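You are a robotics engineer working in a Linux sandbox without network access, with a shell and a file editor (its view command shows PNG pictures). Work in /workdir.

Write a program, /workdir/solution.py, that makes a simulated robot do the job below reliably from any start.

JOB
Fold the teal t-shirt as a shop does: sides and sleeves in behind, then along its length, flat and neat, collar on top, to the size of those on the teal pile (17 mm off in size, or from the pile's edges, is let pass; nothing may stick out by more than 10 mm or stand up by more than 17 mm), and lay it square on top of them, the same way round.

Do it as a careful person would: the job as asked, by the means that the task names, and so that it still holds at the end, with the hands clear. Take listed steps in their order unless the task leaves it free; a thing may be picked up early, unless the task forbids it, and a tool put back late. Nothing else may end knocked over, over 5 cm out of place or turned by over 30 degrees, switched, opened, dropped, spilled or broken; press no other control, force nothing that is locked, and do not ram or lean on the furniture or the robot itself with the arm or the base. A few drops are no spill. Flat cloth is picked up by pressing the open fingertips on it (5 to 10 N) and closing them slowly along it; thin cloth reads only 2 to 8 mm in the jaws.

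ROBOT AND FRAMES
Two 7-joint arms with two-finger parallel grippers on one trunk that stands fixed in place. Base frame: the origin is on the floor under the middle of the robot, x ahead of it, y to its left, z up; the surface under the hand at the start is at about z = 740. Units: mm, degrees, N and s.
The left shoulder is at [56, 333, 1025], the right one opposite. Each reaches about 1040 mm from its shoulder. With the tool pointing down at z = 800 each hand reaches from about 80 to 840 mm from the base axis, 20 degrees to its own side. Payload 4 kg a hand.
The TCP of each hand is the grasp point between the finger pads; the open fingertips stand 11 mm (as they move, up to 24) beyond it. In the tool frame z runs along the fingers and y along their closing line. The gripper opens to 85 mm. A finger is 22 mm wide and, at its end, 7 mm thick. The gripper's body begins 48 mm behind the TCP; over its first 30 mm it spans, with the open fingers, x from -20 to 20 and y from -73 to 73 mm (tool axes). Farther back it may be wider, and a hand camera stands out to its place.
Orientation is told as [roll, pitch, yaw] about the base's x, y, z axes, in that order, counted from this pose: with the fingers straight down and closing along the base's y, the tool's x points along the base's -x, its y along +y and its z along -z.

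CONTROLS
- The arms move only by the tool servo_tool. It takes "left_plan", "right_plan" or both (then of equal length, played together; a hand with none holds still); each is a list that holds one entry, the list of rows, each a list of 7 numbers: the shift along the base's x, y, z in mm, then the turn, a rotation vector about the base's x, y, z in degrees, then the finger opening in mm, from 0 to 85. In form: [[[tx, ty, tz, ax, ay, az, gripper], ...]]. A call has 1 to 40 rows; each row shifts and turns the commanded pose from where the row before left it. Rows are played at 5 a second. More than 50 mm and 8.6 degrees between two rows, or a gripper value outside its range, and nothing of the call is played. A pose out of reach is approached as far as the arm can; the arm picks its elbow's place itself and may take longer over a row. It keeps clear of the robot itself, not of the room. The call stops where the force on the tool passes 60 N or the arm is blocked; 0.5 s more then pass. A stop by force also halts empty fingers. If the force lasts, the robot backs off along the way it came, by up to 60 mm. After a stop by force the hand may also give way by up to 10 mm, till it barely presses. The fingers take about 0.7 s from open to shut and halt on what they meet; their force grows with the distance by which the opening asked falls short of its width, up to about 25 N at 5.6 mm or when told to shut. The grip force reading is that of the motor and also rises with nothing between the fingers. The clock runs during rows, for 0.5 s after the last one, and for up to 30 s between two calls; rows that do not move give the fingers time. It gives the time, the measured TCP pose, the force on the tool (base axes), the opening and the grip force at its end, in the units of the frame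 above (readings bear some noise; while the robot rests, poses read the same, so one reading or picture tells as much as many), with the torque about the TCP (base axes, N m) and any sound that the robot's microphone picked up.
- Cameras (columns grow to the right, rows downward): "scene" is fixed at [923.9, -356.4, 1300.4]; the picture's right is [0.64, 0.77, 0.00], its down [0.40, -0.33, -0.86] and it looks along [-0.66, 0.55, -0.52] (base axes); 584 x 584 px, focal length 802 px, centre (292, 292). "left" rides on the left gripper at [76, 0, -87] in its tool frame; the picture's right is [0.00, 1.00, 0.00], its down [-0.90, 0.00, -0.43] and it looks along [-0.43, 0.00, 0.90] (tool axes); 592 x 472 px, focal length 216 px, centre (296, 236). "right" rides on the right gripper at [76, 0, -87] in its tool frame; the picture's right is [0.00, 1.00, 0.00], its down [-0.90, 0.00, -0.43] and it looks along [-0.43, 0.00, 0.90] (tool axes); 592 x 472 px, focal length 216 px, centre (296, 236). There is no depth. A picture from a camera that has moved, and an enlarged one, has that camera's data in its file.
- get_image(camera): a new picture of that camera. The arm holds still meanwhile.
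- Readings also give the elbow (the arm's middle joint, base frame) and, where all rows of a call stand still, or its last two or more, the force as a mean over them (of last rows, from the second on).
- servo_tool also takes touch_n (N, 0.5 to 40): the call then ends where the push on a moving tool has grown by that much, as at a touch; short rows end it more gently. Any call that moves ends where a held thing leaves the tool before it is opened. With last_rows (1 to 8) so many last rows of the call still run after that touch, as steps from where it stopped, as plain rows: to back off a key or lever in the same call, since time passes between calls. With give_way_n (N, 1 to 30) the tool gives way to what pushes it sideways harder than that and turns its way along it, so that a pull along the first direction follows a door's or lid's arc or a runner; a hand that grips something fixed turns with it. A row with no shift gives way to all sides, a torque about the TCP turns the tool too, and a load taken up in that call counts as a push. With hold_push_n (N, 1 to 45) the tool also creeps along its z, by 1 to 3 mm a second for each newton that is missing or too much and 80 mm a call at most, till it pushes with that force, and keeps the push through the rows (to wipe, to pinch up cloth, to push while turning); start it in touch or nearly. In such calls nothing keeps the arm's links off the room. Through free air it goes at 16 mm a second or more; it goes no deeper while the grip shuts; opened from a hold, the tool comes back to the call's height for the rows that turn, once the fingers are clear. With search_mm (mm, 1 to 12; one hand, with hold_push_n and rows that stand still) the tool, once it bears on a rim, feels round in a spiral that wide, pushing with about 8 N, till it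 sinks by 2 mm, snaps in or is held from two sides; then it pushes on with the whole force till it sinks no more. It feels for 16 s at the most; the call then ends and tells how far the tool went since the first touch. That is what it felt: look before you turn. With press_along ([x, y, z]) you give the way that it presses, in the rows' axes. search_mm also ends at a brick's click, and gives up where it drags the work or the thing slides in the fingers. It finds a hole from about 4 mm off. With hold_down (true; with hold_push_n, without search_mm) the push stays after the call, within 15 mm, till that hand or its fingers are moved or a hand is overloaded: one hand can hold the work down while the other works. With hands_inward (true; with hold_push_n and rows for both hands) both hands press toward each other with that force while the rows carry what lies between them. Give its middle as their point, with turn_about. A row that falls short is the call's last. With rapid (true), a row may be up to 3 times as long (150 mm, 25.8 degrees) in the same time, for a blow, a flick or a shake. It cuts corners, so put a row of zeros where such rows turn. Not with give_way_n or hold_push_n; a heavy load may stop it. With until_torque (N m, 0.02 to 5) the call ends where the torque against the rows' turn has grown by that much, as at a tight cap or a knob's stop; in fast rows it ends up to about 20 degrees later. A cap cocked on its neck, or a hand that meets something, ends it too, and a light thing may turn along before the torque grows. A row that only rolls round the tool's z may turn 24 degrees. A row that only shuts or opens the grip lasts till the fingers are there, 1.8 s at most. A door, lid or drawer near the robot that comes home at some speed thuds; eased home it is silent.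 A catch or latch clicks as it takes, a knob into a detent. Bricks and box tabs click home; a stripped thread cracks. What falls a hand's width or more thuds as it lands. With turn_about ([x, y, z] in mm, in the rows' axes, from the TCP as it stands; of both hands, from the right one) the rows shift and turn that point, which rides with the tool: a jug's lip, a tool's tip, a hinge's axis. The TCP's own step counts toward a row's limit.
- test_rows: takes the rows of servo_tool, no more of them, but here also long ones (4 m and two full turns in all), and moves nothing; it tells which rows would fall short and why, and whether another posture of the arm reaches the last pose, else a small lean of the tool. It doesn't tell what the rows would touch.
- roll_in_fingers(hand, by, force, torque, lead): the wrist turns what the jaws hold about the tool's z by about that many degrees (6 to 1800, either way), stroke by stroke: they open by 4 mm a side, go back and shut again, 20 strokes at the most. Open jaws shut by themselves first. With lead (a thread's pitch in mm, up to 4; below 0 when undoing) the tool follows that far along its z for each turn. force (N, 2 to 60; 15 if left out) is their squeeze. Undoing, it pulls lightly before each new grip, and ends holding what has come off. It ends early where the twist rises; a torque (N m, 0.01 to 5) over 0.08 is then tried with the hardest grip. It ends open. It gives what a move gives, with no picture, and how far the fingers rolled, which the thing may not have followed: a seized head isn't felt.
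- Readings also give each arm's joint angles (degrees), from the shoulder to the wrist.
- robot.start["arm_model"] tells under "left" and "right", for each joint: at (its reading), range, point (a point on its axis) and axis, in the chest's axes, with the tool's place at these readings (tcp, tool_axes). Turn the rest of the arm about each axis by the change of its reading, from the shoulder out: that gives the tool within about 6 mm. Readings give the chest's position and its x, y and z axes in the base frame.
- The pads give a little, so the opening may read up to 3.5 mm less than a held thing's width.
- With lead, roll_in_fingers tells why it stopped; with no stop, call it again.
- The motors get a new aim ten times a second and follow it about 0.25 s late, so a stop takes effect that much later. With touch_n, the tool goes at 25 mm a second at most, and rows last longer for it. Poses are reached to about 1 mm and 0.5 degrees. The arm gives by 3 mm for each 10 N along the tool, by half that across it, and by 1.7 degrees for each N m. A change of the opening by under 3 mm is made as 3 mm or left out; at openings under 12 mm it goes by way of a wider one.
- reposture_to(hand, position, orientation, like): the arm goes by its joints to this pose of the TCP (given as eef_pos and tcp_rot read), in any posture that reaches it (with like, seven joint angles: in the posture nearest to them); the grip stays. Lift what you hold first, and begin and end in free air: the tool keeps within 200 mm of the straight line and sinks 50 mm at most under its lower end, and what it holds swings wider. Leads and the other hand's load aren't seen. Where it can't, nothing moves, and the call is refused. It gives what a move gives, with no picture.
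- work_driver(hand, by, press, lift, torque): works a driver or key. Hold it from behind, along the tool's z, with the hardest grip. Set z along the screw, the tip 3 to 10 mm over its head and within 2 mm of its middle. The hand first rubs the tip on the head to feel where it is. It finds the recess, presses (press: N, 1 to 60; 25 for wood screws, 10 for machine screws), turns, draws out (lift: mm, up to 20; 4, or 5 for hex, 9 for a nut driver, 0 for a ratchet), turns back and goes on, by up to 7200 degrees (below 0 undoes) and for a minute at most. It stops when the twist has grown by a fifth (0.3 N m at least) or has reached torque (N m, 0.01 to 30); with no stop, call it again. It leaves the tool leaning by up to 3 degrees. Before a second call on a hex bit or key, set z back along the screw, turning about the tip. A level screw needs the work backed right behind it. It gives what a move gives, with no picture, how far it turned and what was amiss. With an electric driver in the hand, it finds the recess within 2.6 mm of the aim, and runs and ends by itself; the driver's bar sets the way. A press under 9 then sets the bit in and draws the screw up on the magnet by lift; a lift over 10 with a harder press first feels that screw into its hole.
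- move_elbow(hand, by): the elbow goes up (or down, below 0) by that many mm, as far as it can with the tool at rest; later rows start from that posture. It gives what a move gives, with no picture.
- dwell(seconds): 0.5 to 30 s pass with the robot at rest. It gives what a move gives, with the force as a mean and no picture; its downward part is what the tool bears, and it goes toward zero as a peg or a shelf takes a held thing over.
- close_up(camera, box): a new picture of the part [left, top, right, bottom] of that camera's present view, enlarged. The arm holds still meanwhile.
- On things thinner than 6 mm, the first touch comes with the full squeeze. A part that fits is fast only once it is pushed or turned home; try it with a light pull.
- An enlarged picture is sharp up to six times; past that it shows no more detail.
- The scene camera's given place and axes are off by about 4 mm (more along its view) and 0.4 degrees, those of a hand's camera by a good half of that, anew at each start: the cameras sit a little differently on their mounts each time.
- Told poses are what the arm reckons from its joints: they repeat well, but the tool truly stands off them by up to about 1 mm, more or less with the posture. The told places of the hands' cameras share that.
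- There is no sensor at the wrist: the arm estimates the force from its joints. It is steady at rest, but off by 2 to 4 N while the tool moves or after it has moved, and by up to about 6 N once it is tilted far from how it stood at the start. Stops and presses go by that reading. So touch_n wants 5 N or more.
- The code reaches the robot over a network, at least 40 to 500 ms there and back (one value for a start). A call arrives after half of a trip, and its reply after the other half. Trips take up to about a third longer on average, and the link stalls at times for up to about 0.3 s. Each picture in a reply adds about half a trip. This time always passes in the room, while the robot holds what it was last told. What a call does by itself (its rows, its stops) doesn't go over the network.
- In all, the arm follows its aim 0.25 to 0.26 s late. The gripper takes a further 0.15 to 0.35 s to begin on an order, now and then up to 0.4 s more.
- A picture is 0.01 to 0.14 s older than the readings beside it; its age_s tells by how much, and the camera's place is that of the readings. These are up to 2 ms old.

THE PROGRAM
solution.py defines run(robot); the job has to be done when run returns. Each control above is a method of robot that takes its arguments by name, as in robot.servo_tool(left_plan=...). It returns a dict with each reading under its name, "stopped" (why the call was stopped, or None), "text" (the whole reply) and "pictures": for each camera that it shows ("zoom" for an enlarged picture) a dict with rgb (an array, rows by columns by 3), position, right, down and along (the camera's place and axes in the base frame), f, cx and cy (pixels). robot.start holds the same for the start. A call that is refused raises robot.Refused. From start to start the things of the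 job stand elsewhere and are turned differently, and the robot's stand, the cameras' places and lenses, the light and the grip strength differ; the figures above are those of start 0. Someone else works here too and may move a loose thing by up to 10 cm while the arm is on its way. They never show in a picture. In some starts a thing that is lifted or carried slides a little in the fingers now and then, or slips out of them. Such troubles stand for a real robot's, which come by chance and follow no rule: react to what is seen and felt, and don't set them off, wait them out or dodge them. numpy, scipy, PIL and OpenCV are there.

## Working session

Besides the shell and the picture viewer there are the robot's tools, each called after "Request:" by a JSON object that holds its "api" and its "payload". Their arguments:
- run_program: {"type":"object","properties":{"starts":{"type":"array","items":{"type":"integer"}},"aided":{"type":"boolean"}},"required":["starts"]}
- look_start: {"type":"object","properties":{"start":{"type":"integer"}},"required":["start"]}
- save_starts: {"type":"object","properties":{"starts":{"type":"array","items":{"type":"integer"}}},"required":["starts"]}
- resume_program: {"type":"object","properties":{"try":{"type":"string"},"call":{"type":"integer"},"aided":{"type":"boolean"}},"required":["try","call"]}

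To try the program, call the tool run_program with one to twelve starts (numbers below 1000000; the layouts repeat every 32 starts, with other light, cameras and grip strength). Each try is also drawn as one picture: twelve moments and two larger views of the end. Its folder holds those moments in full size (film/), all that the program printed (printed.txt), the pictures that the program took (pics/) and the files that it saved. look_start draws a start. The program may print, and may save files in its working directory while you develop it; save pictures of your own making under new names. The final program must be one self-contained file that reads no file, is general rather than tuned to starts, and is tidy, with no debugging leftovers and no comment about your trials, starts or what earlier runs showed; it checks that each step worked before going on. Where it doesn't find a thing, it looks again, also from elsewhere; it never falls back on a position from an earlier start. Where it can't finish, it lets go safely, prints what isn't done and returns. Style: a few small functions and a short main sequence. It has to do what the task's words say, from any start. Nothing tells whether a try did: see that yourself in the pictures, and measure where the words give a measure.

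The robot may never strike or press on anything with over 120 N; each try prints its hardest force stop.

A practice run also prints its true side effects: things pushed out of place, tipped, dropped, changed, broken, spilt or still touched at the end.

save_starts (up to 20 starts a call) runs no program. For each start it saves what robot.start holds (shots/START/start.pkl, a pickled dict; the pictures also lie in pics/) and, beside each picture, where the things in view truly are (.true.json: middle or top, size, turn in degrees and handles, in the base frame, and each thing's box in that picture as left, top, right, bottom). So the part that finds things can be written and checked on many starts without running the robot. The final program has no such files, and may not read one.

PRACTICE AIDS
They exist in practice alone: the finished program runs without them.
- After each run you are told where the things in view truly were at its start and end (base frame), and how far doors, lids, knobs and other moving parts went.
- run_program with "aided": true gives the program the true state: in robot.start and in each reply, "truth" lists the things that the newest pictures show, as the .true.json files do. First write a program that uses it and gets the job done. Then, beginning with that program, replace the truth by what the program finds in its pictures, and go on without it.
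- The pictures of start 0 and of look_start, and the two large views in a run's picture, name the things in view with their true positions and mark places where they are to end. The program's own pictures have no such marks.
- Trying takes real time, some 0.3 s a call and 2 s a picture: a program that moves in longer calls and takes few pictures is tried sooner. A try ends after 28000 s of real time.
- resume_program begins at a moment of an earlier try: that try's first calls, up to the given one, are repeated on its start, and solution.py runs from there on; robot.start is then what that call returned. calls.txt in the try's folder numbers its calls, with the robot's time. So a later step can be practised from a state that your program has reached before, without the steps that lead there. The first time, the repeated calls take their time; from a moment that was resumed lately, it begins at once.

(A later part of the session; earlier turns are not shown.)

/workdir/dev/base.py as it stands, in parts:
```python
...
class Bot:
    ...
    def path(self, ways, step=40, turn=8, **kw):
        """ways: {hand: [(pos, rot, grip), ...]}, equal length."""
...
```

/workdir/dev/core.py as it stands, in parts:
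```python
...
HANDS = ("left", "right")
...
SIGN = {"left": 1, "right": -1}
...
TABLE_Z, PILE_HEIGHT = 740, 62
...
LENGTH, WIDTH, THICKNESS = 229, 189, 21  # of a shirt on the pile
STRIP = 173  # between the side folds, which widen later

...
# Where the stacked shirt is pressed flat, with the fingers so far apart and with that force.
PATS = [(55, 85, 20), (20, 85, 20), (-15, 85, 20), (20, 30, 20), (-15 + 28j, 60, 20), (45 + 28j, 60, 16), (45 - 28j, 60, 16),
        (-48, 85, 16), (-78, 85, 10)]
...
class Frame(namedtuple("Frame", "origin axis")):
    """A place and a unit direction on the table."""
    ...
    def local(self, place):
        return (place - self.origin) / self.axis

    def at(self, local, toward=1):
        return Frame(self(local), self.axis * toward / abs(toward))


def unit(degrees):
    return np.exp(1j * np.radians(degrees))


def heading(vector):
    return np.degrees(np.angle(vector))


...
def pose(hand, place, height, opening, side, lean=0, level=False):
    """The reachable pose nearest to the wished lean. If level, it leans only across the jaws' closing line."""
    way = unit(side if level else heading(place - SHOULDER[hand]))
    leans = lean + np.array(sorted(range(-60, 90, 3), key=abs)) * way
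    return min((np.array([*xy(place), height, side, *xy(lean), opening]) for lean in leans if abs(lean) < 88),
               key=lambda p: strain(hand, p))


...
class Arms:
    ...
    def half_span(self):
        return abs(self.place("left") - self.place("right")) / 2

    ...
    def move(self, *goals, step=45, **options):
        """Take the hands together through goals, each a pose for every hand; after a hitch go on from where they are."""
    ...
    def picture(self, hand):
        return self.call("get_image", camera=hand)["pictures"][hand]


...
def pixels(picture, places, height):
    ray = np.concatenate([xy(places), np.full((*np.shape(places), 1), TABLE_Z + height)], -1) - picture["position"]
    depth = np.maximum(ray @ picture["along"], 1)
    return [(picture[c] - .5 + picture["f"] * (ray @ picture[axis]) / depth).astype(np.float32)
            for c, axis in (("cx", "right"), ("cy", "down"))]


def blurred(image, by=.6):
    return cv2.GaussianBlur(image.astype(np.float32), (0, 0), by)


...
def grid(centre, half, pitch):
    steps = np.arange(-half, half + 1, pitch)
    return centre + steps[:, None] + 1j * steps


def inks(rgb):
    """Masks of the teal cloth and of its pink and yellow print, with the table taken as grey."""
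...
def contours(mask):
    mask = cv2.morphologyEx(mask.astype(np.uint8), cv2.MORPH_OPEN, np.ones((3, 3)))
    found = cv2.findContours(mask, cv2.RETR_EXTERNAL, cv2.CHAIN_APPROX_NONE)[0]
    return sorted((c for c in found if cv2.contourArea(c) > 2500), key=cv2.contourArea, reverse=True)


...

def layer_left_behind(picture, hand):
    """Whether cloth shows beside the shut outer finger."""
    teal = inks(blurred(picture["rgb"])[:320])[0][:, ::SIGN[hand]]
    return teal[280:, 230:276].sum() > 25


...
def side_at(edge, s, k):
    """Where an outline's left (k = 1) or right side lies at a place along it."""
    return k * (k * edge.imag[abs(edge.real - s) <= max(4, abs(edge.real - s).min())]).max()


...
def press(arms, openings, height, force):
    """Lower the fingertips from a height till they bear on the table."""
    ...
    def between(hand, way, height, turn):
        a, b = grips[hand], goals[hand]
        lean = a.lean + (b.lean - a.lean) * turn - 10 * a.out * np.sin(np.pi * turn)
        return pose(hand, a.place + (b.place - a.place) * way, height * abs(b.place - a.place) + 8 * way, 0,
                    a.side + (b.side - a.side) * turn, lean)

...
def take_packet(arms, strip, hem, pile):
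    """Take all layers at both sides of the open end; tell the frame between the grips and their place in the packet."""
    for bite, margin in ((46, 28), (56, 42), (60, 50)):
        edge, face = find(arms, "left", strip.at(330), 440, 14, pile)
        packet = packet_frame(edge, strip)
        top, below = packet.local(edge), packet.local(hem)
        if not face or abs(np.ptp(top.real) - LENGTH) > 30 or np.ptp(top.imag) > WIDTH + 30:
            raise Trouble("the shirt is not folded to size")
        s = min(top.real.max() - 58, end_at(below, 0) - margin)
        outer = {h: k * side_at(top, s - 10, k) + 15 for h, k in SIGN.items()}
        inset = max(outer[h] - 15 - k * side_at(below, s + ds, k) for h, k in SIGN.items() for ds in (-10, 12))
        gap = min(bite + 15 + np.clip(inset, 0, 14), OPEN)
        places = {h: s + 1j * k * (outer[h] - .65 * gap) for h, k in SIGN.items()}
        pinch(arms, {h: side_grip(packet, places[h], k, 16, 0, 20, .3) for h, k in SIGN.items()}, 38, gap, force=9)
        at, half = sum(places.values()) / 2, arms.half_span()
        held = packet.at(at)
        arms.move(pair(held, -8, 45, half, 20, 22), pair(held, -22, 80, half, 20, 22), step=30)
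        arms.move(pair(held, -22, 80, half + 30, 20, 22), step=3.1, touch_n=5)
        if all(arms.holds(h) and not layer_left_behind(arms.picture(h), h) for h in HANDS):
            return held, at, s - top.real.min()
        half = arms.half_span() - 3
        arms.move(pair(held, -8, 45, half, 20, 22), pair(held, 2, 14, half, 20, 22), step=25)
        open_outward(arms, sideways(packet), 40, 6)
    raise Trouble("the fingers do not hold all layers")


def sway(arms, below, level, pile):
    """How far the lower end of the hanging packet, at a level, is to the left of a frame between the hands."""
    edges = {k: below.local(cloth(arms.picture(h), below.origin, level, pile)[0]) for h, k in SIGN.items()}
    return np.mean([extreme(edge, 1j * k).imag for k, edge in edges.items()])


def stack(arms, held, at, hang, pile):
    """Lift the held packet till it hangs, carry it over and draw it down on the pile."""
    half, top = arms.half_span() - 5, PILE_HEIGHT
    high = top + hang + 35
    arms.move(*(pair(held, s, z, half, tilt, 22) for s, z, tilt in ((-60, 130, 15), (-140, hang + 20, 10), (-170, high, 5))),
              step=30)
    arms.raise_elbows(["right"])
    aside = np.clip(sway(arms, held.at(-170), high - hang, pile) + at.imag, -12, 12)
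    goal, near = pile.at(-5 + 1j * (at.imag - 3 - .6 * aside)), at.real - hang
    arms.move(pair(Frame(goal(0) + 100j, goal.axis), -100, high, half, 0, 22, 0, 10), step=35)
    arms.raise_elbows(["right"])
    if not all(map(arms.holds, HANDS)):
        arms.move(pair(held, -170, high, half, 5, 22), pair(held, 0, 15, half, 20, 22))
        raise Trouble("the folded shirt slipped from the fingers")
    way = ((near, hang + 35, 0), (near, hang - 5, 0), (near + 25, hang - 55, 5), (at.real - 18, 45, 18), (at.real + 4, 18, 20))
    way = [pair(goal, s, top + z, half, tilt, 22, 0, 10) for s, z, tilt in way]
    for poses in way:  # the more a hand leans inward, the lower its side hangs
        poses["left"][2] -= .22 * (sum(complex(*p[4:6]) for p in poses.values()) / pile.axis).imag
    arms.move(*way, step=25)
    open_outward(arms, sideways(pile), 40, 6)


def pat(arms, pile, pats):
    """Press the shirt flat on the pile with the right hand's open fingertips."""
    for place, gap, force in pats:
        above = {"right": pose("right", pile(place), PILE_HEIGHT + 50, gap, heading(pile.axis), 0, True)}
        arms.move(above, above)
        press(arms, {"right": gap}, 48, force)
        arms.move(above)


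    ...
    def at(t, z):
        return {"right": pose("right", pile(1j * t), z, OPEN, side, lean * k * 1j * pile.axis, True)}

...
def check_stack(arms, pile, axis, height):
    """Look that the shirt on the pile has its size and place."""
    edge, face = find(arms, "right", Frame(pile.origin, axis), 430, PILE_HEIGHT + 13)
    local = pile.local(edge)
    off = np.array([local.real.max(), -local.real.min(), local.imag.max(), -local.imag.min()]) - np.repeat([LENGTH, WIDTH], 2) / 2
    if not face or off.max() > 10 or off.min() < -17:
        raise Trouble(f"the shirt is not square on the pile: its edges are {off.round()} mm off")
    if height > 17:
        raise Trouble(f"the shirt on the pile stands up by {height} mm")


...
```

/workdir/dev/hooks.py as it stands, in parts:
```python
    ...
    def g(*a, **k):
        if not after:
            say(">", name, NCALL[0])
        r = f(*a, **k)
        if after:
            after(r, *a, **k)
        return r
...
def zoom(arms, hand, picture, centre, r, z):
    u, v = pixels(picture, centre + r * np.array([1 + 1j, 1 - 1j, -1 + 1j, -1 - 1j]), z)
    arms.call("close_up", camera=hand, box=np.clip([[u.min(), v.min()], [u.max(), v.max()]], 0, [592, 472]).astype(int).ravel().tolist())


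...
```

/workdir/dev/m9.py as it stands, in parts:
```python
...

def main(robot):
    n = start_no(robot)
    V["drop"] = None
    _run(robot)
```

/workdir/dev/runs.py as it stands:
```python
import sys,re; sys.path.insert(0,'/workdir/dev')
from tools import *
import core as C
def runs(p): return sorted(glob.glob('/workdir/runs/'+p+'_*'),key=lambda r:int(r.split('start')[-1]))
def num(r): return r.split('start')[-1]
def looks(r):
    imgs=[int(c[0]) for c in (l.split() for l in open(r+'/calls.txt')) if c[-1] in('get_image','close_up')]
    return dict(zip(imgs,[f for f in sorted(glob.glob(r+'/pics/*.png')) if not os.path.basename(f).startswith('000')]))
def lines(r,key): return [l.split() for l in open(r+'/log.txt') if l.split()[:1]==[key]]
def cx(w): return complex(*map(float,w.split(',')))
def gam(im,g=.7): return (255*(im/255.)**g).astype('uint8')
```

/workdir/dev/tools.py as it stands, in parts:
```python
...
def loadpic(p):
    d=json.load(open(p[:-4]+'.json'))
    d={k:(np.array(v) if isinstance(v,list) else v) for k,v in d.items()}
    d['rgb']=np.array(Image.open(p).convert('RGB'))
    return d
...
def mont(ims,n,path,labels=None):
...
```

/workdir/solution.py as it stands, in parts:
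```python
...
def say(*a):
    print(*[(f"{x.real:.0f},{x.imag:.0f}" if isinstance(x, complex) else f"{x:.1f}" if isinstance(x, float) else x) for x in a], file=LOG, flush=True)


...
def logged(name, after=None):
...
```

View /tmp/o.jpg

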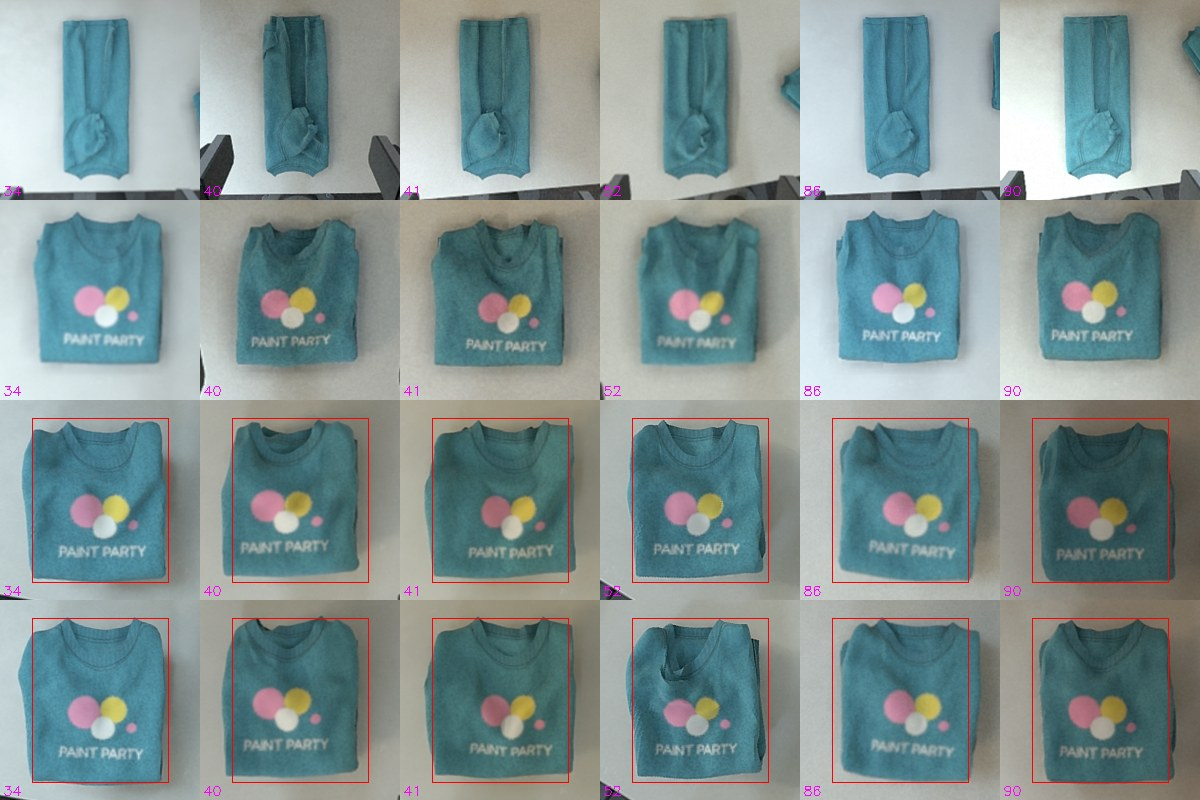

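```bash
cd /workdir/dev; sed -n '/> pat/,$p' ../runs/034_start52/log.txt | sed 's/ j-*[0-9]*,[-0-9]*,[-0-9]*//g' | cut -c1-130 | head -48; ls ../runs/034_start52/film; python3 - <<'P'
from runs import *
r='/workdir/runs/034_start52'
fs=sorted(glob.glob(r+'/pics/*zoom.png')); print(fs)
R=[l for l in lines(r,'RESULT') if l[2]=='L'][0]
im=loadpic(looks(r)[int(R[1])])['rgb'][130:310,206:386]
mont([cv2.resize(gam(im),(400,400),interpolation=cv2.INTER_CUBIC)]+[cv2.resize(gam(loadpic(f)['rgb']),(400,400),interpolation=cv2.INTER_AREA) for f in (fs[0],fs[-1])],3,'/tmp/o.jpg')
P
```

```text
> pat 85
86[236|2055] R 659,-233,113,33,t0 F1,2,0 g85.1/0 
87[239|2091] R 661,-233,68,33,t0 F-2,-0,20 g86.1/1 
88[240|2106] R 656,-232,100,34,t0 F1,1,1 g85.1/0 
89[241|2116] R 659,-232,112,33,t0 F1,1,-0 g85.1/0 
90[242|2129] R 630,-251,113,33,t0 F2,-1,1 g85.1/0 
91[244|2176] R 630,-249,71,33,t1 F-3,2,20 g86.4/2 
92[246|2194] R 630,-253,101,33,t1 F2,1,-0 g85.1/0 
93[246|2205] R 630,-252,112,33,t0 F1,-0,0 g85.1/0 
94[248|2218] R 601,-271,112,33,t0 F2,1,0 g85.1/0 
95[250|2275] R 601,-268,70,34,t1 F-4,2,20 g86.4/1 
96[251|2294] R 600,-273,101,33,t1 F1,-1,1 g85.1/0 
97[252|2306] R 602,-271,112,33,t1 F1,0,-1 g85.1/0 
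98[254|2326] R 630,-251,112,33,t0 F-0,-1,1 g30.1/0 
99[256|2370] R 631,-250,70,33,t1 F-1,0,20 g31.7/3 
100[258|2386] R 628,-252,100,33,t0 F2,1,1 g30.1/0 
101[258|2392] R 630,-252,113,33,t0 F2,1,1 g30.1/0 
102[260|2404] R 585,-247,111,33,t0 F0,1,1 g60.0/0 
103[262|2450] R 587,-247,69,33,t0 F-1,-2,20 g63.7/7 
104[264|2470] R 583,-247,102,34,t0 F1,1,-0 g60.0/0 STOP stopped in row 1 (right hand): the held thing left the tool; the comma
105[264|2472] R 585,-247,112,33,t0 F1,-2,0 g60.0/0 
106[266|2482] R 635,-215,112,33,t0 F-0,0,1 g60.0/0 
107[268|2518] R 636,-213,69,33,t0 F-4,-1,16 g62.7/6 
108[270|2531] R 635,-216,101,33,t1 F1,1,1 g60.0/0 STOP stopped in row 1 (right hand): the held thing left the tool; the comma
109[270|2536] R 635,-215,112,33,t0 F1,0,1 g60.0/0 
110[272|2537] R 666,-261,112,33,t0 F1,2,-0 g60.0/0 
111[275|2563] R 669,-262,68,33,t1 F0,-2,16 g63.2/6 
112[276|2576] R 664,-259,102,33,t1 F1,1,-0 g60.0/0 STOP stopped in row 1 (right hand): the held thing left the tool; the comma
113[277|2578] R 666,-261,112,34,t0 F-0,1,-1 g60.0/0 
114[279|2582] R 573,-288,112,33,t0 F2,1,-0 g84.8/0 
115[282|2611] R 574,-288,70,33,t0 F-2,-0,16 g86.1/1 
116[282|2619] R 573,-289,104,33,t0 F2,1,1 g84.8/0 
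117[283|2623] R 573,-289,113,33,t0 F2,0,2 g84.8/0 
118[284|2624] R 548,-306,111,33,t0 F2,1,1 g84.8/0 
119[287|2646] R 549,-305,71,33,t0 F0,-0,10 g85.6/1 
120[288|2654] R 546,-305,107,34,t0 F2,0,0 g84.8/0 
121[291|2657] L 498,333,290,-0,t9 F1,-2,1 g85.1/0 R 529,-225,289,0,t9 F0,-1,1 g84.8/0 
124[293|2661] L 498,334,290,0,t9 F1,-1,1 g84.8/0 R 578,-298,292,-0,t9 F1,0,0 g84.8/0 
NOTE H 21,41 21 (26)
> pat 126
127[297|2669] R 608,-218,112,33,t0 F1,2,1 g30.4/0 
128[299|2699] R 609,-217,73,33,t1 F-2,-0,17 g31.7/2 
129[301|2712] R 607,-217,103,33,t0 F1,1,2 g20.3/0 
130[302|2715] R 608,-217,113,33,t0 F1,0,0 g29.6/0 
131[304|2716] L 498,333,289,-0,t9 F0,-1,-0 g85.1/0 R 528,-224,290,-0,t9 F1,-0,2 g85.1/0 
134[306|2720] L 498,333,291,-0,t9 F1,-1,-1 g85.1/0 R 579,-300,290,0,t9 F1,0,2 g85.1/0 
NOTE H 19,39 15 (20)
137[308|2724] L 498,333,290,0,t9 F0,-2,-0 g84.8/0 R 554,-262,290,0,t9 F2,1,1 g85.1/0 
00_0s.png
01_24s.png
02_48s.png
03_72s.png
04_89s.png
05_109s.png
06_135s.png
07_161s.png
08_196s.png
09_231s.png
10_272s.png
11_310s.png
['/workdir/runs/034_start52/pics/154_zoom.png', '/workdir/runs/034_start52/pics/157_zoom.png', '/workdir/runs/034_start52/pics/165_zoom.png', '/workdir/runs/034_start52/pics/168_zoom.png']
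```

View /tmp/o.jpg

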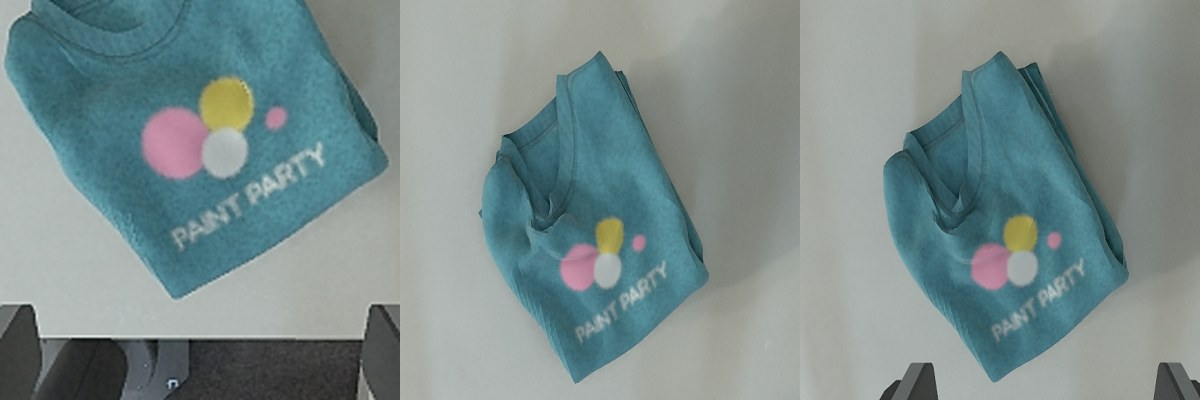

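```bash
cd /workdir/dev; cat > fw.py <<'P'
# fw.py <tries>: final outline by triangulating the silhouettes of the last two zooms
from runs import *
def outline(f,pile,z):
    p=loadpic(f); g=C.grid(0,150,1.); rgb=cv2.remap(C.blurred(p['rgb'],1),*C.pixels(p,pile(g),z),cv2.INTER_LINEAR)
    teal,ink=C.inks(rgb); m=cv2.morphologyEx((teal|ink).astype('uint8'),cv2.MORPH_CLOSE,np.ones((9,9)))
    c,r=C.contours(m)[0][:,0].T
    return g[r,c],pile.local(complex(*p['position'][:2])),p['position'][2]-740-z
for t in sys.argv[1:]:
  for r in runs(t):
    zs=sorted(glob.glob(r+'/pics/*zoom.png'))
    if len(zs)<2 or not os.path.exists(r+'/log.txt'): continue
    txt=open(r+'/log.txt').read().split('\n')
    pl=[l for l in txt[:[i for i,l in enumerate(txt) if l.startswith('> take_packet')][0]] if l.startswith('pile')][-1].split()
    pile=C.Frame(cx(pl[1]),C.unit(float(pl[2])))
    O=[outline(f,pile,75) for f in zs[-2:]]; res=[]
    for s in (-85,-20,55):
        for k in (1,-1):
            a=[C.side_at(o[0],s,k) for o in O]; sl=[(x-o[1].imag)/o[2] for x,o in zip(a,O)]
            dz=np.clip((a[0]-a[1])/(sl[0]-sl[1]),-25,15); res.append((abs(a[0]-sl[0]*dz),75+dz))
    W=[l for l in lines(r,'NOTE') if l[1]=='W'][0][2:]; P=[l for l in lines(r,'NOTE') if l[1]=='P'][-1][3:]
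    print(t,f"{num(r):>3} W{np.mean(list(map(int,W))):.0f} P{np.mean(list(map(int,P))):.0f}",*[f"{res[i][0]:.0f}/{res[i+1][0]:.0f}(z{res[i][1]:.0f},{res[i+1][1]:.0f})" for i in (0,2,4)],'w',*[f"{res[i][0]+res[i+1][0]:.0f}" for i in (0,2,4)])
P
python3 fw.py 033 034
```

```text
033   0 W182 P191 83/108(z82,79) 90/107(z82,75) 89/103(z82,79) w 191 197 192
033   1 W175 P181 87/91(z82,89) 87/93(z75,85) 91/92(z60,85) w 178 180 183
033   8 W175 P179 95/89(z79,75) 99/92(z79,68) 96/87(z82,79) w 184 191 182
033  10 W168 P174 79/99(z82,64) 85/95(z82,64) 92/88(z75,71) w 178 180 180
033  11 W183 P189 86/112(z86,90) 87/107(z82,90) 90/103(z82,90) w 198 194 193
033  19 W165 P171 80/91(z71,75) 88/88(z63,75) 90/85(z63,82) w 171 176 175
033  21 W183 P189 84/105(z82,79) 93/104(z75,79) 90/97(z71,86) w 190 197 188
033  22 W168 P176 85/97(z82,89) 86/99(z89,86) 92/99(z64,86) w 182 185 191
033  24 W176 P181 94/93(z89,85) 92/99(z79,85) 89/103(z85,89) w 187 191 192
033  26 W174 P193 90/100(z85,85) 104/107(z56,82) 97/103(z75,79) w 191 211 200
034  19 W164 P173 80/91(z75,71) 89/96(z56,68) 91/96(z50,68) w 171 185 188
034  32 W175 P182 92/85(z90,90) 97/87(z90,90) 95/87(z86,90) w 176 184 183
034  34 W173 P182 95/90(z85,75) 98/88(z85,89) 105/91(z82,85) w 185 186 195
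034  39 W174 P184 96/88(z86,90) 97/92(z86,82) 100/91(z89,79) w 185 189 191
034  40 W168 P176 97/83(z90,75) 104/87(z82,60) 98/88(z82,64) w 180 191 186
034  41 W184 P191 91/98(z89,85) 100/102(z89,82) 94/99(z89,90) w 189 201 193
034  43 W170 P176 87/94(z82,68) 93/89(z78,82) 92/87(z78,82) w 181 182 179
034  52 W171 P174 86/87(z86,71) 93/89(z86,68) 98/90(z82,50) w 174 182 188
034  53 W172 P176 84/89(z90,79) 91/92(z86,75) 91/90(z86,89) w 174 183 181
034  77 W175 P184 83/96(z86,89) 91/103(z82,82) 89/103(z79,86) w 178 194 193
034  86 W173 P179 83/95(z82,86) 87/106(z67,79) 92/108(z50,79) w 178 193 201
034  90 W174 P179 80/98(z71,86) 89/108(z52,64) 93/95(z50,82) w 179 197 188
```

```bash
cd /workdir/dev; python3 - <<'P'
s=open('/workdir/dev/core.py').read()
def rep(a,b):
    global s
    assert s.count(a)==1,a
    s=s.replace(a,b)
rep("STRIP = 173 ","STRIP = 174 ")
a=s.index("def sway("); b=s.index("def stack(")
s=s[:a]+s[b:]
rep('''def layer_left_behind(picture, hand):
    """Whether cloth shows beside the shut outer finger."""
    teal = inks(blurred(picture["rgb"])[:320])[0][:, ::SIGN[hand]]
    return teal[280:, 230:276].sum() > 25
''','''def held_cloth(picture):
    """The mask of the teal cloth that a hand's camera sees round its shut fingers."""
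    teal = inks(blurred(picture["rgb"])[:320])[0]
    return cv2.morphologyEx(teal.astype(np.uint8), cv2.MORPH_OPEN, np.ones((3, 3)))


def layer_left_behind(picture, hand):
    """Whether cloth shows beside the outer finger."""
    return held_cloth(picture)[280:, ::SIGN[hand]][:, 230:276].sum() > 25


def hanging_corner(picture, hand, between, height):
    """How far to the left of a frame between the hands the cloth that hangs down to a height ends on one hand's side."""
    local, k = grid(-175, 135, 1), SIGN[hand]
    seen = cv2.remap(held_cloth(picture), *pixels(picture, between(local), height), cv2.INTER_NEAREST)
    return k * np.max(k * local.imag, where=seen > 0, initial=70)
''')
rep('''    aside = np.clip(sway(arms, held.at(-170), high - hang, pile) + at.imag, -12, 12)
    goal, near = pile.at(-5 + 1j * (at.imag - 3 - .6 * aside)), at.real - hang
''','''    sway = np.mean([hanging_corner(arms.picture(h), h, held.at(-170), top + 60) for h in HANDS])
    goal, near = pile.at(-5 - 1j * (1.5 + .43 * sway)), at - hang
''')
rep("def stack(arms, held, at, hang, pile):\n    \"\"\"Lift the held packet till it hangs, carry it over and draw it down on the pile.\"\"\"",
    "def stack(arms, held, at, hang, pile):\n    \"\"\"Lift the held packet till it hangs, carry it over and draw it down on the pile, allowing for how askew it hangs.\"\"\"")
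rep("(at.real - 18, 45, 18), (at.real + 4, 18, 20))","(at - 18, 45, 18), (at + 4, 18, 20))")
rep('''        at, half = sum(places.values()) / 2, arms.half_span()
        held = packet.at(at)
''','''        held, half = packet.at(sum(places.values()) / 2), arms.half_span()
''')
rep("return held, at, s - top.real.min()","return held, s, s - top.real.min()")
rep('"""Take all layers at both sides of the open end; tell the frame between the grips and their place in the packet."""',
    '"""Take all layers at both sides of the open end; tell the frame between the grips, and how far from middle and fold it is."""')
rep("(45 + 28j, 60, 16), (45 - 28j, 60, 16),","(38 + 28j, 60, 16), (38 - 28j, 60, 16),")
rep("PILE_HEIGHT + 50, gap","PILE_HEIGHT + 70, gap")
rep('press(arms, {"right": gap}, 48, force)','press(arms, {"right": gap}, 68, force)')
rep("430, PILE_HEIGHT + 13)","430, PILE_HEIGHT + THICKNESS)")
open('/workdir/dev/core.py','w').write(s)
P
python3 - <<'P'
from runs import *
for r in runs('034'):
    L=looks(r); l=lines(r,'SWAY')[0]; k=int(l[1]); fr=C.Frame(cx(l[2]),C.unit(float(l[3])))
    e=[C.hanging_corner(loadpic(L[j]),h,fr,122) for j,h in ((k-1,'left'),(k,'right'))]
    print(num(r),e,np.mean(e),end=' | ')
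print()
res=pickle.load(open('/tmp/res.pkl','rb'))
print([x[:3] for x in res if C.layer_left_behind(loadpic(x[-1]),{'l':'left','r':'right'}[x[1]])])
P
sed -n '/^def take_packet/,/^def push_pile/p' core.py
```

```text
19 [np.float64(77.0), np.float64(-81.0)] -2.0 | 32 [np.float64(79.0), np.float64(-105.0)] -13.0 | 34 [np.float64(84.0), np.float64(-93.0)] -4.5 | 39 [np.float64(93.0), np.float64(-90.0)] 1.5 | 40 [np.float64(98.0), np.float64(-81.0)] 8.5 | 41 [np.float64(78.0), np.float64(-117.0)] -19.5 | 43 [np.float64(73.0), np.float64(-95.0)] -11.0 | 52 [np.float64(95.0), np.float64(-72.0)] 11.5 | 53 [np.float64(74.0), np.float64(-93.0)] -9.5 | 77 [np.float64(90.0), np.float64(-85.0)] 2.5 | 86 [np.float64(97.0), np.float64(-82.0)] 7.5 | 90 [np.float64(87.0), np.float64(-88.0)] -0.5 | 
[('032:0', 'l', 74), ('032:0', 'l', 85), ('032:0', 'l', 97), ('033:20', 'r', 72)]
def take_packet(arms, strip, hem, pile):
    """Take all layers at both sides of the open end; tell the frame between the grips, and how far from middle and fold it is."""
    for bite, margin in ((46, 28), (56, 42), (60, 50)):
        edge, face = find(arms, "left", strip.at(330), 440, 14, pile)
        packet = packet_frame(edge, strip)
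        top, below = packet.local(edge), packet.local(hem)
        if not face or abs(np.ptp(top.real) - LENGTH) > 30 or np.ptp(top.imag) > WIDTH + 30:
            raise Trouble("the shirt is not folded to size")
        s = min(top.real.max() - 58, end_at(below, 0) - margin)
        outer = {h: k * side_at(top, s - 10, k) + 15 for h, k in SIGN.items()}
        inset = max(outer[h] - 15 - k * side_at(below, s + ds, k) for h, k in SIGN.items() for ds in (-10, 12))
        gap = min(bite + 15 + np.clip(inset, 0, 14), OPEN)
        places = {h: s + 1j * k * (outer[h] - .65 * gap) for h, k in SIGN.items()}
        pinch(arms, {h: side_grip(packet, places[h], k, 16, 0, 20, .3) for h, k in SIGN.items()}, 38, gap, force=9)
        held, half = packet.at(sum(places.values()) / 2), arms.half_span()
        arms.move(pair(held, -8, 45, half, 20, 22), pair(held, -22, 80, half, 20, 22), step=30)
        arms.move(pair(held, -22, 80, half + 30, 20, 22), step=3.1, touch_n=5)
        if all(arms.holds(h) and not layer_left_behind(arms.picture(h), h) for h in HANDS):
            return held, s, s - top.real.min()
        half = arms.half_span() - 3
        arms.move(pair(held, -8, 45, half, 20, 22), pair(held, 2, 14, half, 20, 22), step=25)
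        open_outward(arms, sideways(packet), 40, 6)
    raise Trouble("the fingers do not hold all layers")


def stack(arms, held, at, hang, pile):
    """Lift the held packet till it hangs, carry it over and draw it down on the pile, allowing for how askew it hangs."""
    half, top = arms.half_span() - 5, PILE_HEIGHT
    high = top + hang + 35
    arms.move(*(pair(held, s, z, half, tilt, 22) for s, z, tilt in ((-60, 130, 15), (-140, hang + 20, 10), (-170, high, 5))),
              step=30)
    arms.raise_elbows(["right"])
    sway = np.mean([hanging_corner(arms.picture(h), h, held.at(-170), top + 60) for h in HANDS])
    goal, near = pile.at(-5 - 1j * (1.5 + .43 * sway)), at - hang
    arms.move(pair(Frame(goal(0) + 100j, goal.axis), -100, high, half, 0, 22, 0, 10), step=35)
    arms.raise_elbows(["right"])
    if not all(map(arms.holds, HANDS)):
        arms.move(pair(held, -170, high, half, 5, 22), pair(held, 0, 15, half, 20, 22))
        raise Trouble("the folded shirt slipped from the fingers")
    way = ((near, hang + 35, 0), (near, hang - 5, 0), (near + 25, hang - 55, 5), (at - 18, 45, 18), (at + 4, 18, 20))
    way = [pair(goal, s, top + z, half, tilt, 22, 0, 10) for s, z, tilt in way]
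    for poses in way:  # the more a hand leans inward, the lower its side hangs
        poses["left"][2] -= .22 * (sum(complex(*p[4:6]) for p in poses.values()) / pile.axis).imag
    arms.move(*way, step=25)
    open_outward(arms, sideways(pile), 40, 6)


def pat(arms, pile, pats):
    """Press the shirt flat on the pile with the right hand's open fingertips."""
    for place, gap, force in pats:
        above = {"right": pose("right", pile(place), PILE_HEIGHT + 70, gap, heading(pile.axis), 0, True)}
        arms.move(above, above)
        press(arms, {"right": gap}, 68, force)
        arms.move(above)


def flatten(arms, pile):
    """Pat the stacked shirt all over, then wherever it still stands up; tell by how much it does in the end."""
    arms.move({"left": rest_pose("left")})
    pat(arms, pile, PATS)
    place, height = highest_spot(arms, pile)
    if height > 13:
        pat(arms, pile, [(complex(*np.clip(xy(place), -52, 52)), 30, 16)])
        place, height = highest_spot(arms, pile)
    return height


def push_pile(arms, pile, by, lean=0):
```

```bash
cd /workdir/dev; python3 - <<'P'
s=open('/workdir/dev/core.py').read()
def rep(a,b):
    global s
    assert s.count(a)==1,a
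    s=s.replace(a,b)
rep('''        above = {"right": pose("right", pile(place), PILE_HEIGHT + 70, gap, heading(pile.axis), 0, True)}
        arms.move(above, above)
        press(arms, {"right": gap}, 68, force)
''','''        above, near = ({"right": pose("right", pile(place), PILE_HEIGHT + z, gap, heading(pile.axis), 0, True)} for z in (70, 50))
        arms.move(above, above, near)
        press(arms, {"right": gap}, 48, force)
''')
rep('"""Take all layers at both sides of the open end; tell the frame between the grips, and how far from middle and fold it is."""',
    '"""Take all layers at both sides of the open end; tell the grips\' frame and its distances from the middle and the fold."""')
rep("    if not face or off.max() > 10 or off.min() < -17:\n","    if not face or off.max() > 10 or off.min() < -17 or abs(off[::2] + off[1::2]).max() > 17:\n")
open('/workdir/dev/core.py','w').write(s)
m=open('/workdir/dev/m9.py').read()
a=m.index("def sway("); b=m.index("def main(")
m=m[:a]+'logged("hanging_corner", lambda r, p, h, between, z: say("NOTE c", float(r)))\n\n\n'+m[b:]
open('/workdir/dev/m9.py','w').write(m)
P
cp core.py core_035.py; cp core.py ../solution.py; python3 fake.py ../runs/034_start43; python3 -m pyflakes ../solution.py 2>&1 | head -3
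```

```text
python3.13: No module named pyflakes
```

Request:
{"api": "run_program", "payload": {"starts": [100,101,102,103,104,105,106,107,108,109,110,111], "aided": false}}

```text
start 100: the program ran to its end; ended at 303 s after 132 calls; force stops 0; side effects: none; picture: runs/035_start100/film.png
truly, at the start (base frame, mm): teal t-shirt middle [407.0, 77.0, 764.0], its own corners (two of the hem, then the upper outer ends) [[395.0, 106.0, 741.0], [386.0, 82.0, 741.0], [436.0, 32.0, 741.0], [324.0, 82.0, 747.0]], the middle of its top edge [467.0, 86.0, 750.0], 24% lying open; folded teal t-shirt middle [464.0, -221.0, 792.0], turned -67.0 degrees; folded teal t-shirt middle [467.0, -219.0, 771.0], turned -65.0 degrees; folded teal t-shirt middle [465.0, -225.0, 750.0], turned -68.0 degrees
truly, at the end (base frame, mm): teal t-shirt middle [455.0, -229.0, 815.0], its own corners (two of the hem, then the upper outer ends) [[535.0, -163.0, 808.0], [537.0, -238.0, 814.0], [461.0, -223.0, 825.0], [446.0, -213.0, 810.0]], the middle of its top edge [557.0, -176.0, 804.0], 28% lying open; folded teal t-shirt middle [465.0, -220.0, 792.0], turned -67.0 degrees; folded teal t-shirt middle [467.0, -219.0, 771.0], turned -65.0 degrees; folded teal t-shirt middle [465.0, -225.0, 750.0], turned -68.0 degrees

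start 101: the program ran to its end; ended at 308 s after 140 calls; force stops 0; side effects: none; picture: runs/035_start101/film.png
truly, at the start (base frame, mm): teal t-shirt middle [527.0, -171.0, 764.0], its own corners (two of the hem, then the upper outer ends) [[512.0, -144.0, 741.0], [506.0, -168.0, 741.0], [561.0, -213.0, 741.0], [444.0, -176.0, 747.0]], the middle of its top edge [585.0, -156.0, 750.0], 23% lying open; folded teal t-shirt middle [551.0, -578.0, 792.0], turned -70.0 degrees; folded teal t-shirt middle [555.0, -574.0, 771.0], turned -69.0 degrees; folded teal t-shirt middle [552.0, -579.0, 750.0], turned -71.0 degrees
truly, at the end (base frame, mm): teal t-shirt middle [549.0, -589.0, 814.0], its own corners (two of the hem, then the upper outer ends) [[628.0, -524.0, 814.0], [641.0, -607.0, 812.0], [554.0, -569.0, 818.0], [544.0, -627.0, 807.0]], the middle of its top edge [647.0, -530.0, 804.0], 28% lying open; folded teal t-shirt middle [550.0, -586.0, 792.0], turned -70.0 degrees; folded teal t-shirt middle [554.0, -585.0, 771.0], turned -68.0 degrees; folded teal t-shirt middle [550.0, -586.0, 750.0], turned -68.0 degrees

start 102: the program ran to its end; ended at 319 s after 130 calls; force stops 0; side effects: none; picture: runs/035_start102/film.png
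truly, at the start (base frame, mm): teal t-shirt middle [541.0, -62.0, 764.0], its own corners (two of the hem, then the upper outer ends) [[544.0, -32.0, 741.0], [525.0, -49.0, 741.0], [546.0, -116.0, 741.0], [470.0, -20.0, 747.0]], the middle of its top edge [598.0, -83.0, 750.0], 23% lying open; folded teal t-shirt middle [678.0, -358.0, 792.0], turned -110.0 degrees; folded teal t-shirt middle [683.0, -356.0, 771.0], turned -109.0 degrees; folded teal t-shirt middle [676.0, -358.0, 750.0], turned -112.0 degrees
truly, at the end (base frame, mm): teal t-shirt middle [674.0, -338.0, 814.0], its own corners (two of the hem, then the upper outer ends) [[756.0, -325.0, 812.0], [754.0, -401.0, 810.0], [707.0, -303.0, 821.0], [668.0, -340.0, 809.0]], the middle of its top edge [778.0, -378.0, 804.0], 28% lying open; folded teal t-shirt middle [682.0, -339.0, 792.0], turned -107.0 degrees; folded teal t-shirt middle [686.0, -341.0, 771.0], turned -105.0 degrees; folded teal t-shirt middle [678.0, -344.0, 750.0], turned -108.0 degrees

start 103: the program ran to its end; ended at 308 s after 128 calls; force stops 0; side effects: none; picture: runs/035_start103/film.png
truly, at the start (base frame, mm): teal t-shirt middle [618.0, 137.0, 764.0], its own corners (two of the hem, then the upper outer ends) [[610.0, 167.0, 741.0], [598.0, 145.0, 741.0], [641.0, 89.0, 741.0], [536.0, 152.0, 747.0]], the middle of its top edge [678.0, 138.0, 750.0], 23% lying open; folded teal t-shirt middle [566.0, -316.0, 792.0], turned -106.0 degrees; folded teal t-shirt middle [571.0, -317.0, 771.0], turned -105.0 degrees; folded teal t-shirt middle [564.0, -319.0, 750.0], turned -108.0 degrees
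truly, at the end (base frame, mm): teal t-shirt middle [557.0, -312.0, 814.0], its own corners (two of the hem, then the upper outer ends) [[636.0, -289.0, 817.0], [622.0, -382.0, 810.0], [607.0, -288.0, 820.0], [534.0, -275.0, 819.0]], the middle of its top edge [667.0, -340.0, 804.0], 28% lying open; folded teal t-shirt middle [567.0, -316.0, 792.0], turned -106.0 degrees; folded teal t-shirt middle [572.0, -317.0, 771.0], turned -105.0 degrees; folded teal t-shirt middle [564.0, -319.0, 750.0], turned -108.0 degrees

start 104: the program ran to its end; ended at 288 s after 132 calls; force stops 0; side effects: none; picture: runs/035_start104/film.png
truly, at the start (base frame, mm): teal t-shirt middle [631.0, -61.0, 764.0], its own corners (two of the hem, then the upper outer ends) [[619.0, -33.0, 741.0], [611.0, -57.0, 741.0], [662.0, -106.0, 741.0], [548.0, -59.0, 747.0]], the middle of its top edge [691.0, -51.0, 750.0], 23% lying open; folded teal t-shirt middle [592.0, -383.0, 792.0], turned -95.0 degrees; folded teal t-shirt middle [598.0, -382.0, 771.0], turned -94.0 degrees; folded teal t-shirt middle [592.0, -390.0, 750.0], turned -97.0 degrees
truly, at the end (base frame, mm): teal t-shirt middle [585.0, -377.0, 814.0], its own corners (two of the hem, then the upper outer ends) [[681.0, -363.0, 810.0], [664.0, -414.0, 812.0], [609.0, -345.0, 823.0], [568.0, -378.0, 813.0]], the middle of its top edge [699.0, -384.0, 804.0], 28% lying open; folded teal t-shirt middle [594.0, -384.0, 792.0], turned -95.0 degrees; folded teal t-shirt middle [598.0, -382.0, 771.0], turned -94.0 degrees; folded teal t-shirt middle [592.0, -390.0, 750.0], turned -97.0 degrees

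start 105: the program ran to its end; ended at 286 s after 123 calls; force stops 0; side effects: none; picture: runs/035_start105/film.png
truly, at the start (base frame, mm): teal t-shirt middle [480.0, 50.0, 764.0], its own corners (two of the hem, then the upper outer ends) [[476.0, 80.0, 741.0], [462.0, 59.0, 741.0], [499.0, -1.0, 741.0], [401.0, 73.0, 747.0]], the middle of its top edge [541.0, 44.0, 750.0], 23% lying open; folded teal t-shirt middle [544.0, -399.0, 792.0], turned -85.0 degrees; folded teal t-shirt middle [551.0, -389.0, 771.0], turned -83.0 degrees
truly, at the end (base frame, mm): teal t-shirt middle [528.0, -397.0, 813.0], its own corners (two of the hem, then the upper outer ends) [[603.0, -358.0, 811.0], [594.0, -423.0, 812.0], [531.0, -369.0, 820.0], [509.0, -371.0, 808.0]], the middle of its top edge [646.0, -406.0, 804.0], 30% lying open; folded teal t-shirt middle [546.0, -399.0, 792.0], turned -85.0 degrees; folded teal t-shirt middle [552.0, -389.0, 771.0], turned -83.0 degrees; folded teal t-shirt middle [547.0, -398.0, 750.0], turned -86.0 degrees

start 106: the program ran to its end; ended at 278 s after 123 calls; force stops 0; side effects: none; picture: runs/035_start106/film.png
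truly, at the start (base frame, mm): teal t-shirt middle [616.0, 77.0, 764.0], its own corners (two of the hem, then the upper outer ends) [[607.0, 106.0, 741.0], [596.0, 83.0, 741.0], [641.0, 28.0, 741.0], [534.0, 89.0, 747.0]], the middle of its top edge [676.0, 79.0, 750.0], 23% lying open; folded teal t-shirt middle [642.0, -292.0, 792.0], turned -59.0 degrees; folded teal t-shirt middle [643.0, -290.0, 771.0], turned -58.0 degrees; folded teal t-shirt middle [642.0, -298.0, 750.0], turned -61.0 degrees
truly, at the end (base frame, mm): teal t-shirt middle [635.0, -294.0, 813.0], its own corners (two of the hem, then the upper outer ends) [[689.0, -208.0, 810.0], [719.0, -289.0, 810.0], [632.0, -252.0, 820.0], [609.0, -305.0, 813.0]], the middle of its top edge [734.0, -229.0, 804.0], 30% lying open; folded teal t-shirt middle [643.0, -292.0, 792.0], turned -59.0 degrees; folded teal t-shirt middle [643.0, -290.0, 771.0], turned -58.0 degrees; folded teal t-shirt middle [642.0, -298.0, 750.0], turned -61.0 degrees

start 107: the program ran to its end; ended at 265 s after 123 calls; force stops 0; side effects: none; picture: runs/035_start107/film.png
truly, at the start (base frame, mm): teal t-shirt middle [610.0, -33.0, 764.0], its own corners (two of the hem, then the upper outer ends) [[598.0, -4.0, 741.0], [589.0, -28.0, 741.0], [639.0, -79.0, 741.0], [527.0, -27.0, 747.0]], the middle of its top edge [670.0, -25.0, 750.0], 24% lying open; folded teal t-shirt middle [631.0, -308.0, 792.0], turned -109.0 degrees; folded teal t-shirt middle [636.0, -307.0, 771.0], turned -108.0 degrees; folded teal t-shirt middle [629.0, -309.0, 750.0], turned -110.0 degrees
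truly, at the end (base frame, mm): teal t-shirt middle [630.0, -304.0, 814.0], its own corners (two of the hem, then the upper outer ends) [[708.0, -309.0, 816.0], [687.0, -353.0, 812.0], [666.0, -291.0, 824.0], [621.0, -299.0, 814.0]], the middle of its top edge [744.0, -338.0, 804.0], 29% lying open; folded teal t-shirt middle [633.0, -310.0, 792.0], turned -109.0 degrees; folded teal t-shirt middle [637.0, -309.0, 771.0], turned -107.0 degrees; folded teal t-shirt middle [629.0, -311.0, 750.0], turned -110.0 degrees

start 108: the program ran to its end; ended at 373 s after 134 calls; force stops 0; side effects: none; picture: runs/035_start108/film.png
truly, at the start (base frame, mm): teal t-shirt middle [501.0, -271.0, 764.0], its own corners (two of the hem, then the upper outer ends) [[498.0, -241.0, 741.0], [483.0, -261.0, 741.0], [517.0, -323.0, 741.0], [423.0, -244.0, 747.0]], the middle of its top edge [561.0, -280.0, 750.0], 24% lying open; folded teal t-shirt middle [561.0, -654.0, 792.0], turned -59.0 degrees; folded teal t-shirt middle [562.0, -651.0, 771.0], turned -58.0 degrees; folded teal t-shirt middle [561.0, -660.0, 750.0], turned -61.0 degrees
truly, at the end (base frame, mm): teal t-shirt middle [554.0, -655.0, 813.0], its own corners (two of the hem, then the upper outer ends) [[603.0, -539.0, 818.0], [666.0, -672.0, 809.0], [535.0, -670.0, 818.0], [521.0, -633.0, 816.0]], the middle of its top edge [660.0, -607.0, 804.0], 30% lying open; folded teal t-shirt middle [560.0, -659.0, 792.0], turned -59.0 degrees; folded teal t-shirt middle [565.0, -660.0, 771.0], turned -59.0 degrees; folded teal t-shirt middle [559.0, -657.0, 750.0], turned -58.0 degrees
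Not done: the shirt is not square on the pile: its edges are [ 2. -4. 14.  7.] mm off

start 109: the program ran to its end; ended at 320 s after 127 calls; force stops 0; side effects: none; picture: runs/035_start109/film.png
truly, at the start (base frame, mm): teal t-shirt middle [537.0, -34.0, 764.0], its own corners (two of the hem, then the upper outer ends) [[531.0, -4.0, 741.0], [518.0, -26.0, 741.0], [559.0, -84.0, 741.0], [457.0, -15.0, 747.0]], the middle of its top edge [598.0, -36.0, 750.0], 23% lying open; folded teal t-shirt middle [498.0, -289.0, 792.0], turned -89.0 degrees; folded teal t-shirt middle [505.0, -283.0, 771.0], turned -88.0 degrees; folded teal t-shirt middle [498.0, -291.0, 750.0], turned -91.0 degrees
truly, at the end (base frame, mm): teal t-shirt middle [489.0, -292.0, 814.0], its own corners (two of the hem, then the upper outer ends) [[566.0, -246.0, 819.0], [569.0, -318.0, 814.0], [472.0, -265.0, 814.0], [480.0, -254.0, 813.0]], the middle of its top edge [607.0, -309.0, 804.0], 31% lying open; folded teal t-shirt middle [498.0, -289.0, 792.0], turned -89.0 degrees; folded teal t-shirt middle [506.0, -283.0, 771.0], turned -88.0 degrees; folded teal t-shirt middle [498.0, -291.0, 750.0], turned -91.0 degrees
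Not done: the shirt is not square on the pile: its edges are [ 3. -6.  3. 11.] mm off

start 110: the program ran to its end; ended at 275 s after 127 calls; force stops 0; side effects: none; picture: runs/035_start110/film.png
truly, at the start (base frame, mm): teal t-shirt middle [549.0, -19.0, 764.0], its own corners (two of the hem, then the upper outer ends) [[553.0, 11.0, 741.0], [534.0, -5.0, 741.0], [553.0, -74.0, 741.0], [480.0, 25.0, 747.0]], the middle of its top edge [606.0, -42.0, 750.0], 23% lying open; folded teal t-shirt middle [581.0, -393.0, 792.0], turned -94.0 degrees; folded teal t-shirt middle [586.0, -390.0, 771.0], turned -92.0 degrees; folded teal t-shirt middle [580.0, -398.0, 750.0], turned -95.0 degrees
truly, at the end (base frame, mm): teal t-shirt middle [574.0, -393.0, 814.0], its own corners (two of the hem, then the upper outer ends) [[659.0, -359.0, 812.0], [661.0, -429.0, 812.0], [596.0, -352.0, 824.0], [555.0, -333.0, 815.0]], the middle of its top edge [691.0, -411.0, 804.0], 29% lying open; folded teal t-shirt middle [581.0, -393.0, 792.0], turned -94.0 degrees; folded teal t-shirt middle [586.0, -390.0, 771.0], turned -92.0 degrees; folded teal t-shirt middle [580.0, -398.0, 750.0], turned -95.0 degrees

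start 111: the program ran to its end; ended at 285 s after 130 calls; force stops 0; side effects: none; picture: runs/035_start111/film.png
truly, at the start (base frame, mm): teal t-shirt middle [556.0, 79.0, 764.0], its own corners (two of the hem, then the upper outer ends) [[561.0, 109.0, 741.0], [541.0, 93.0, 741.0], [557.0, 24.0, 741.0], [488.0, 126.0, 747.0]], the middle of its top edge [611.0, 54.0, 750.0], 23% lying open; folded teal t-shirt middle [575.0, -152.0, 792.0], turned -104.0 degrees; folded teal t-shirt middle [581.0, -153.0, 771.0], turned -103.0 degrees; folded teal t-shirt middle [573.0, -156.0, 750.0], turned -106.0 degrees
truly, at the end (base frame, mm): teal t-shirt middle [566.0, -148.0, 814.0], its own corners (two of the hem, then the upper outer ends) [[640.0, -140.0, 812.0], [627.0, -193.0, 811.0], [599.0, -119.0, 820.0], [574.0, -144.0, 807.0]], the middle of its top edge [679.0, -180.0, 804.0], 30% lying open; folded teal t-shirt middle [576.0, -152.0, 792.0], turned -104.0 degrees; folded teal t-shirt middle [581.0, -153.0, 771.0], turned -103.0 degrees; folded teal t-shirt middle [573.0, -156.0, 750.0], turned -106.0 degrees
```

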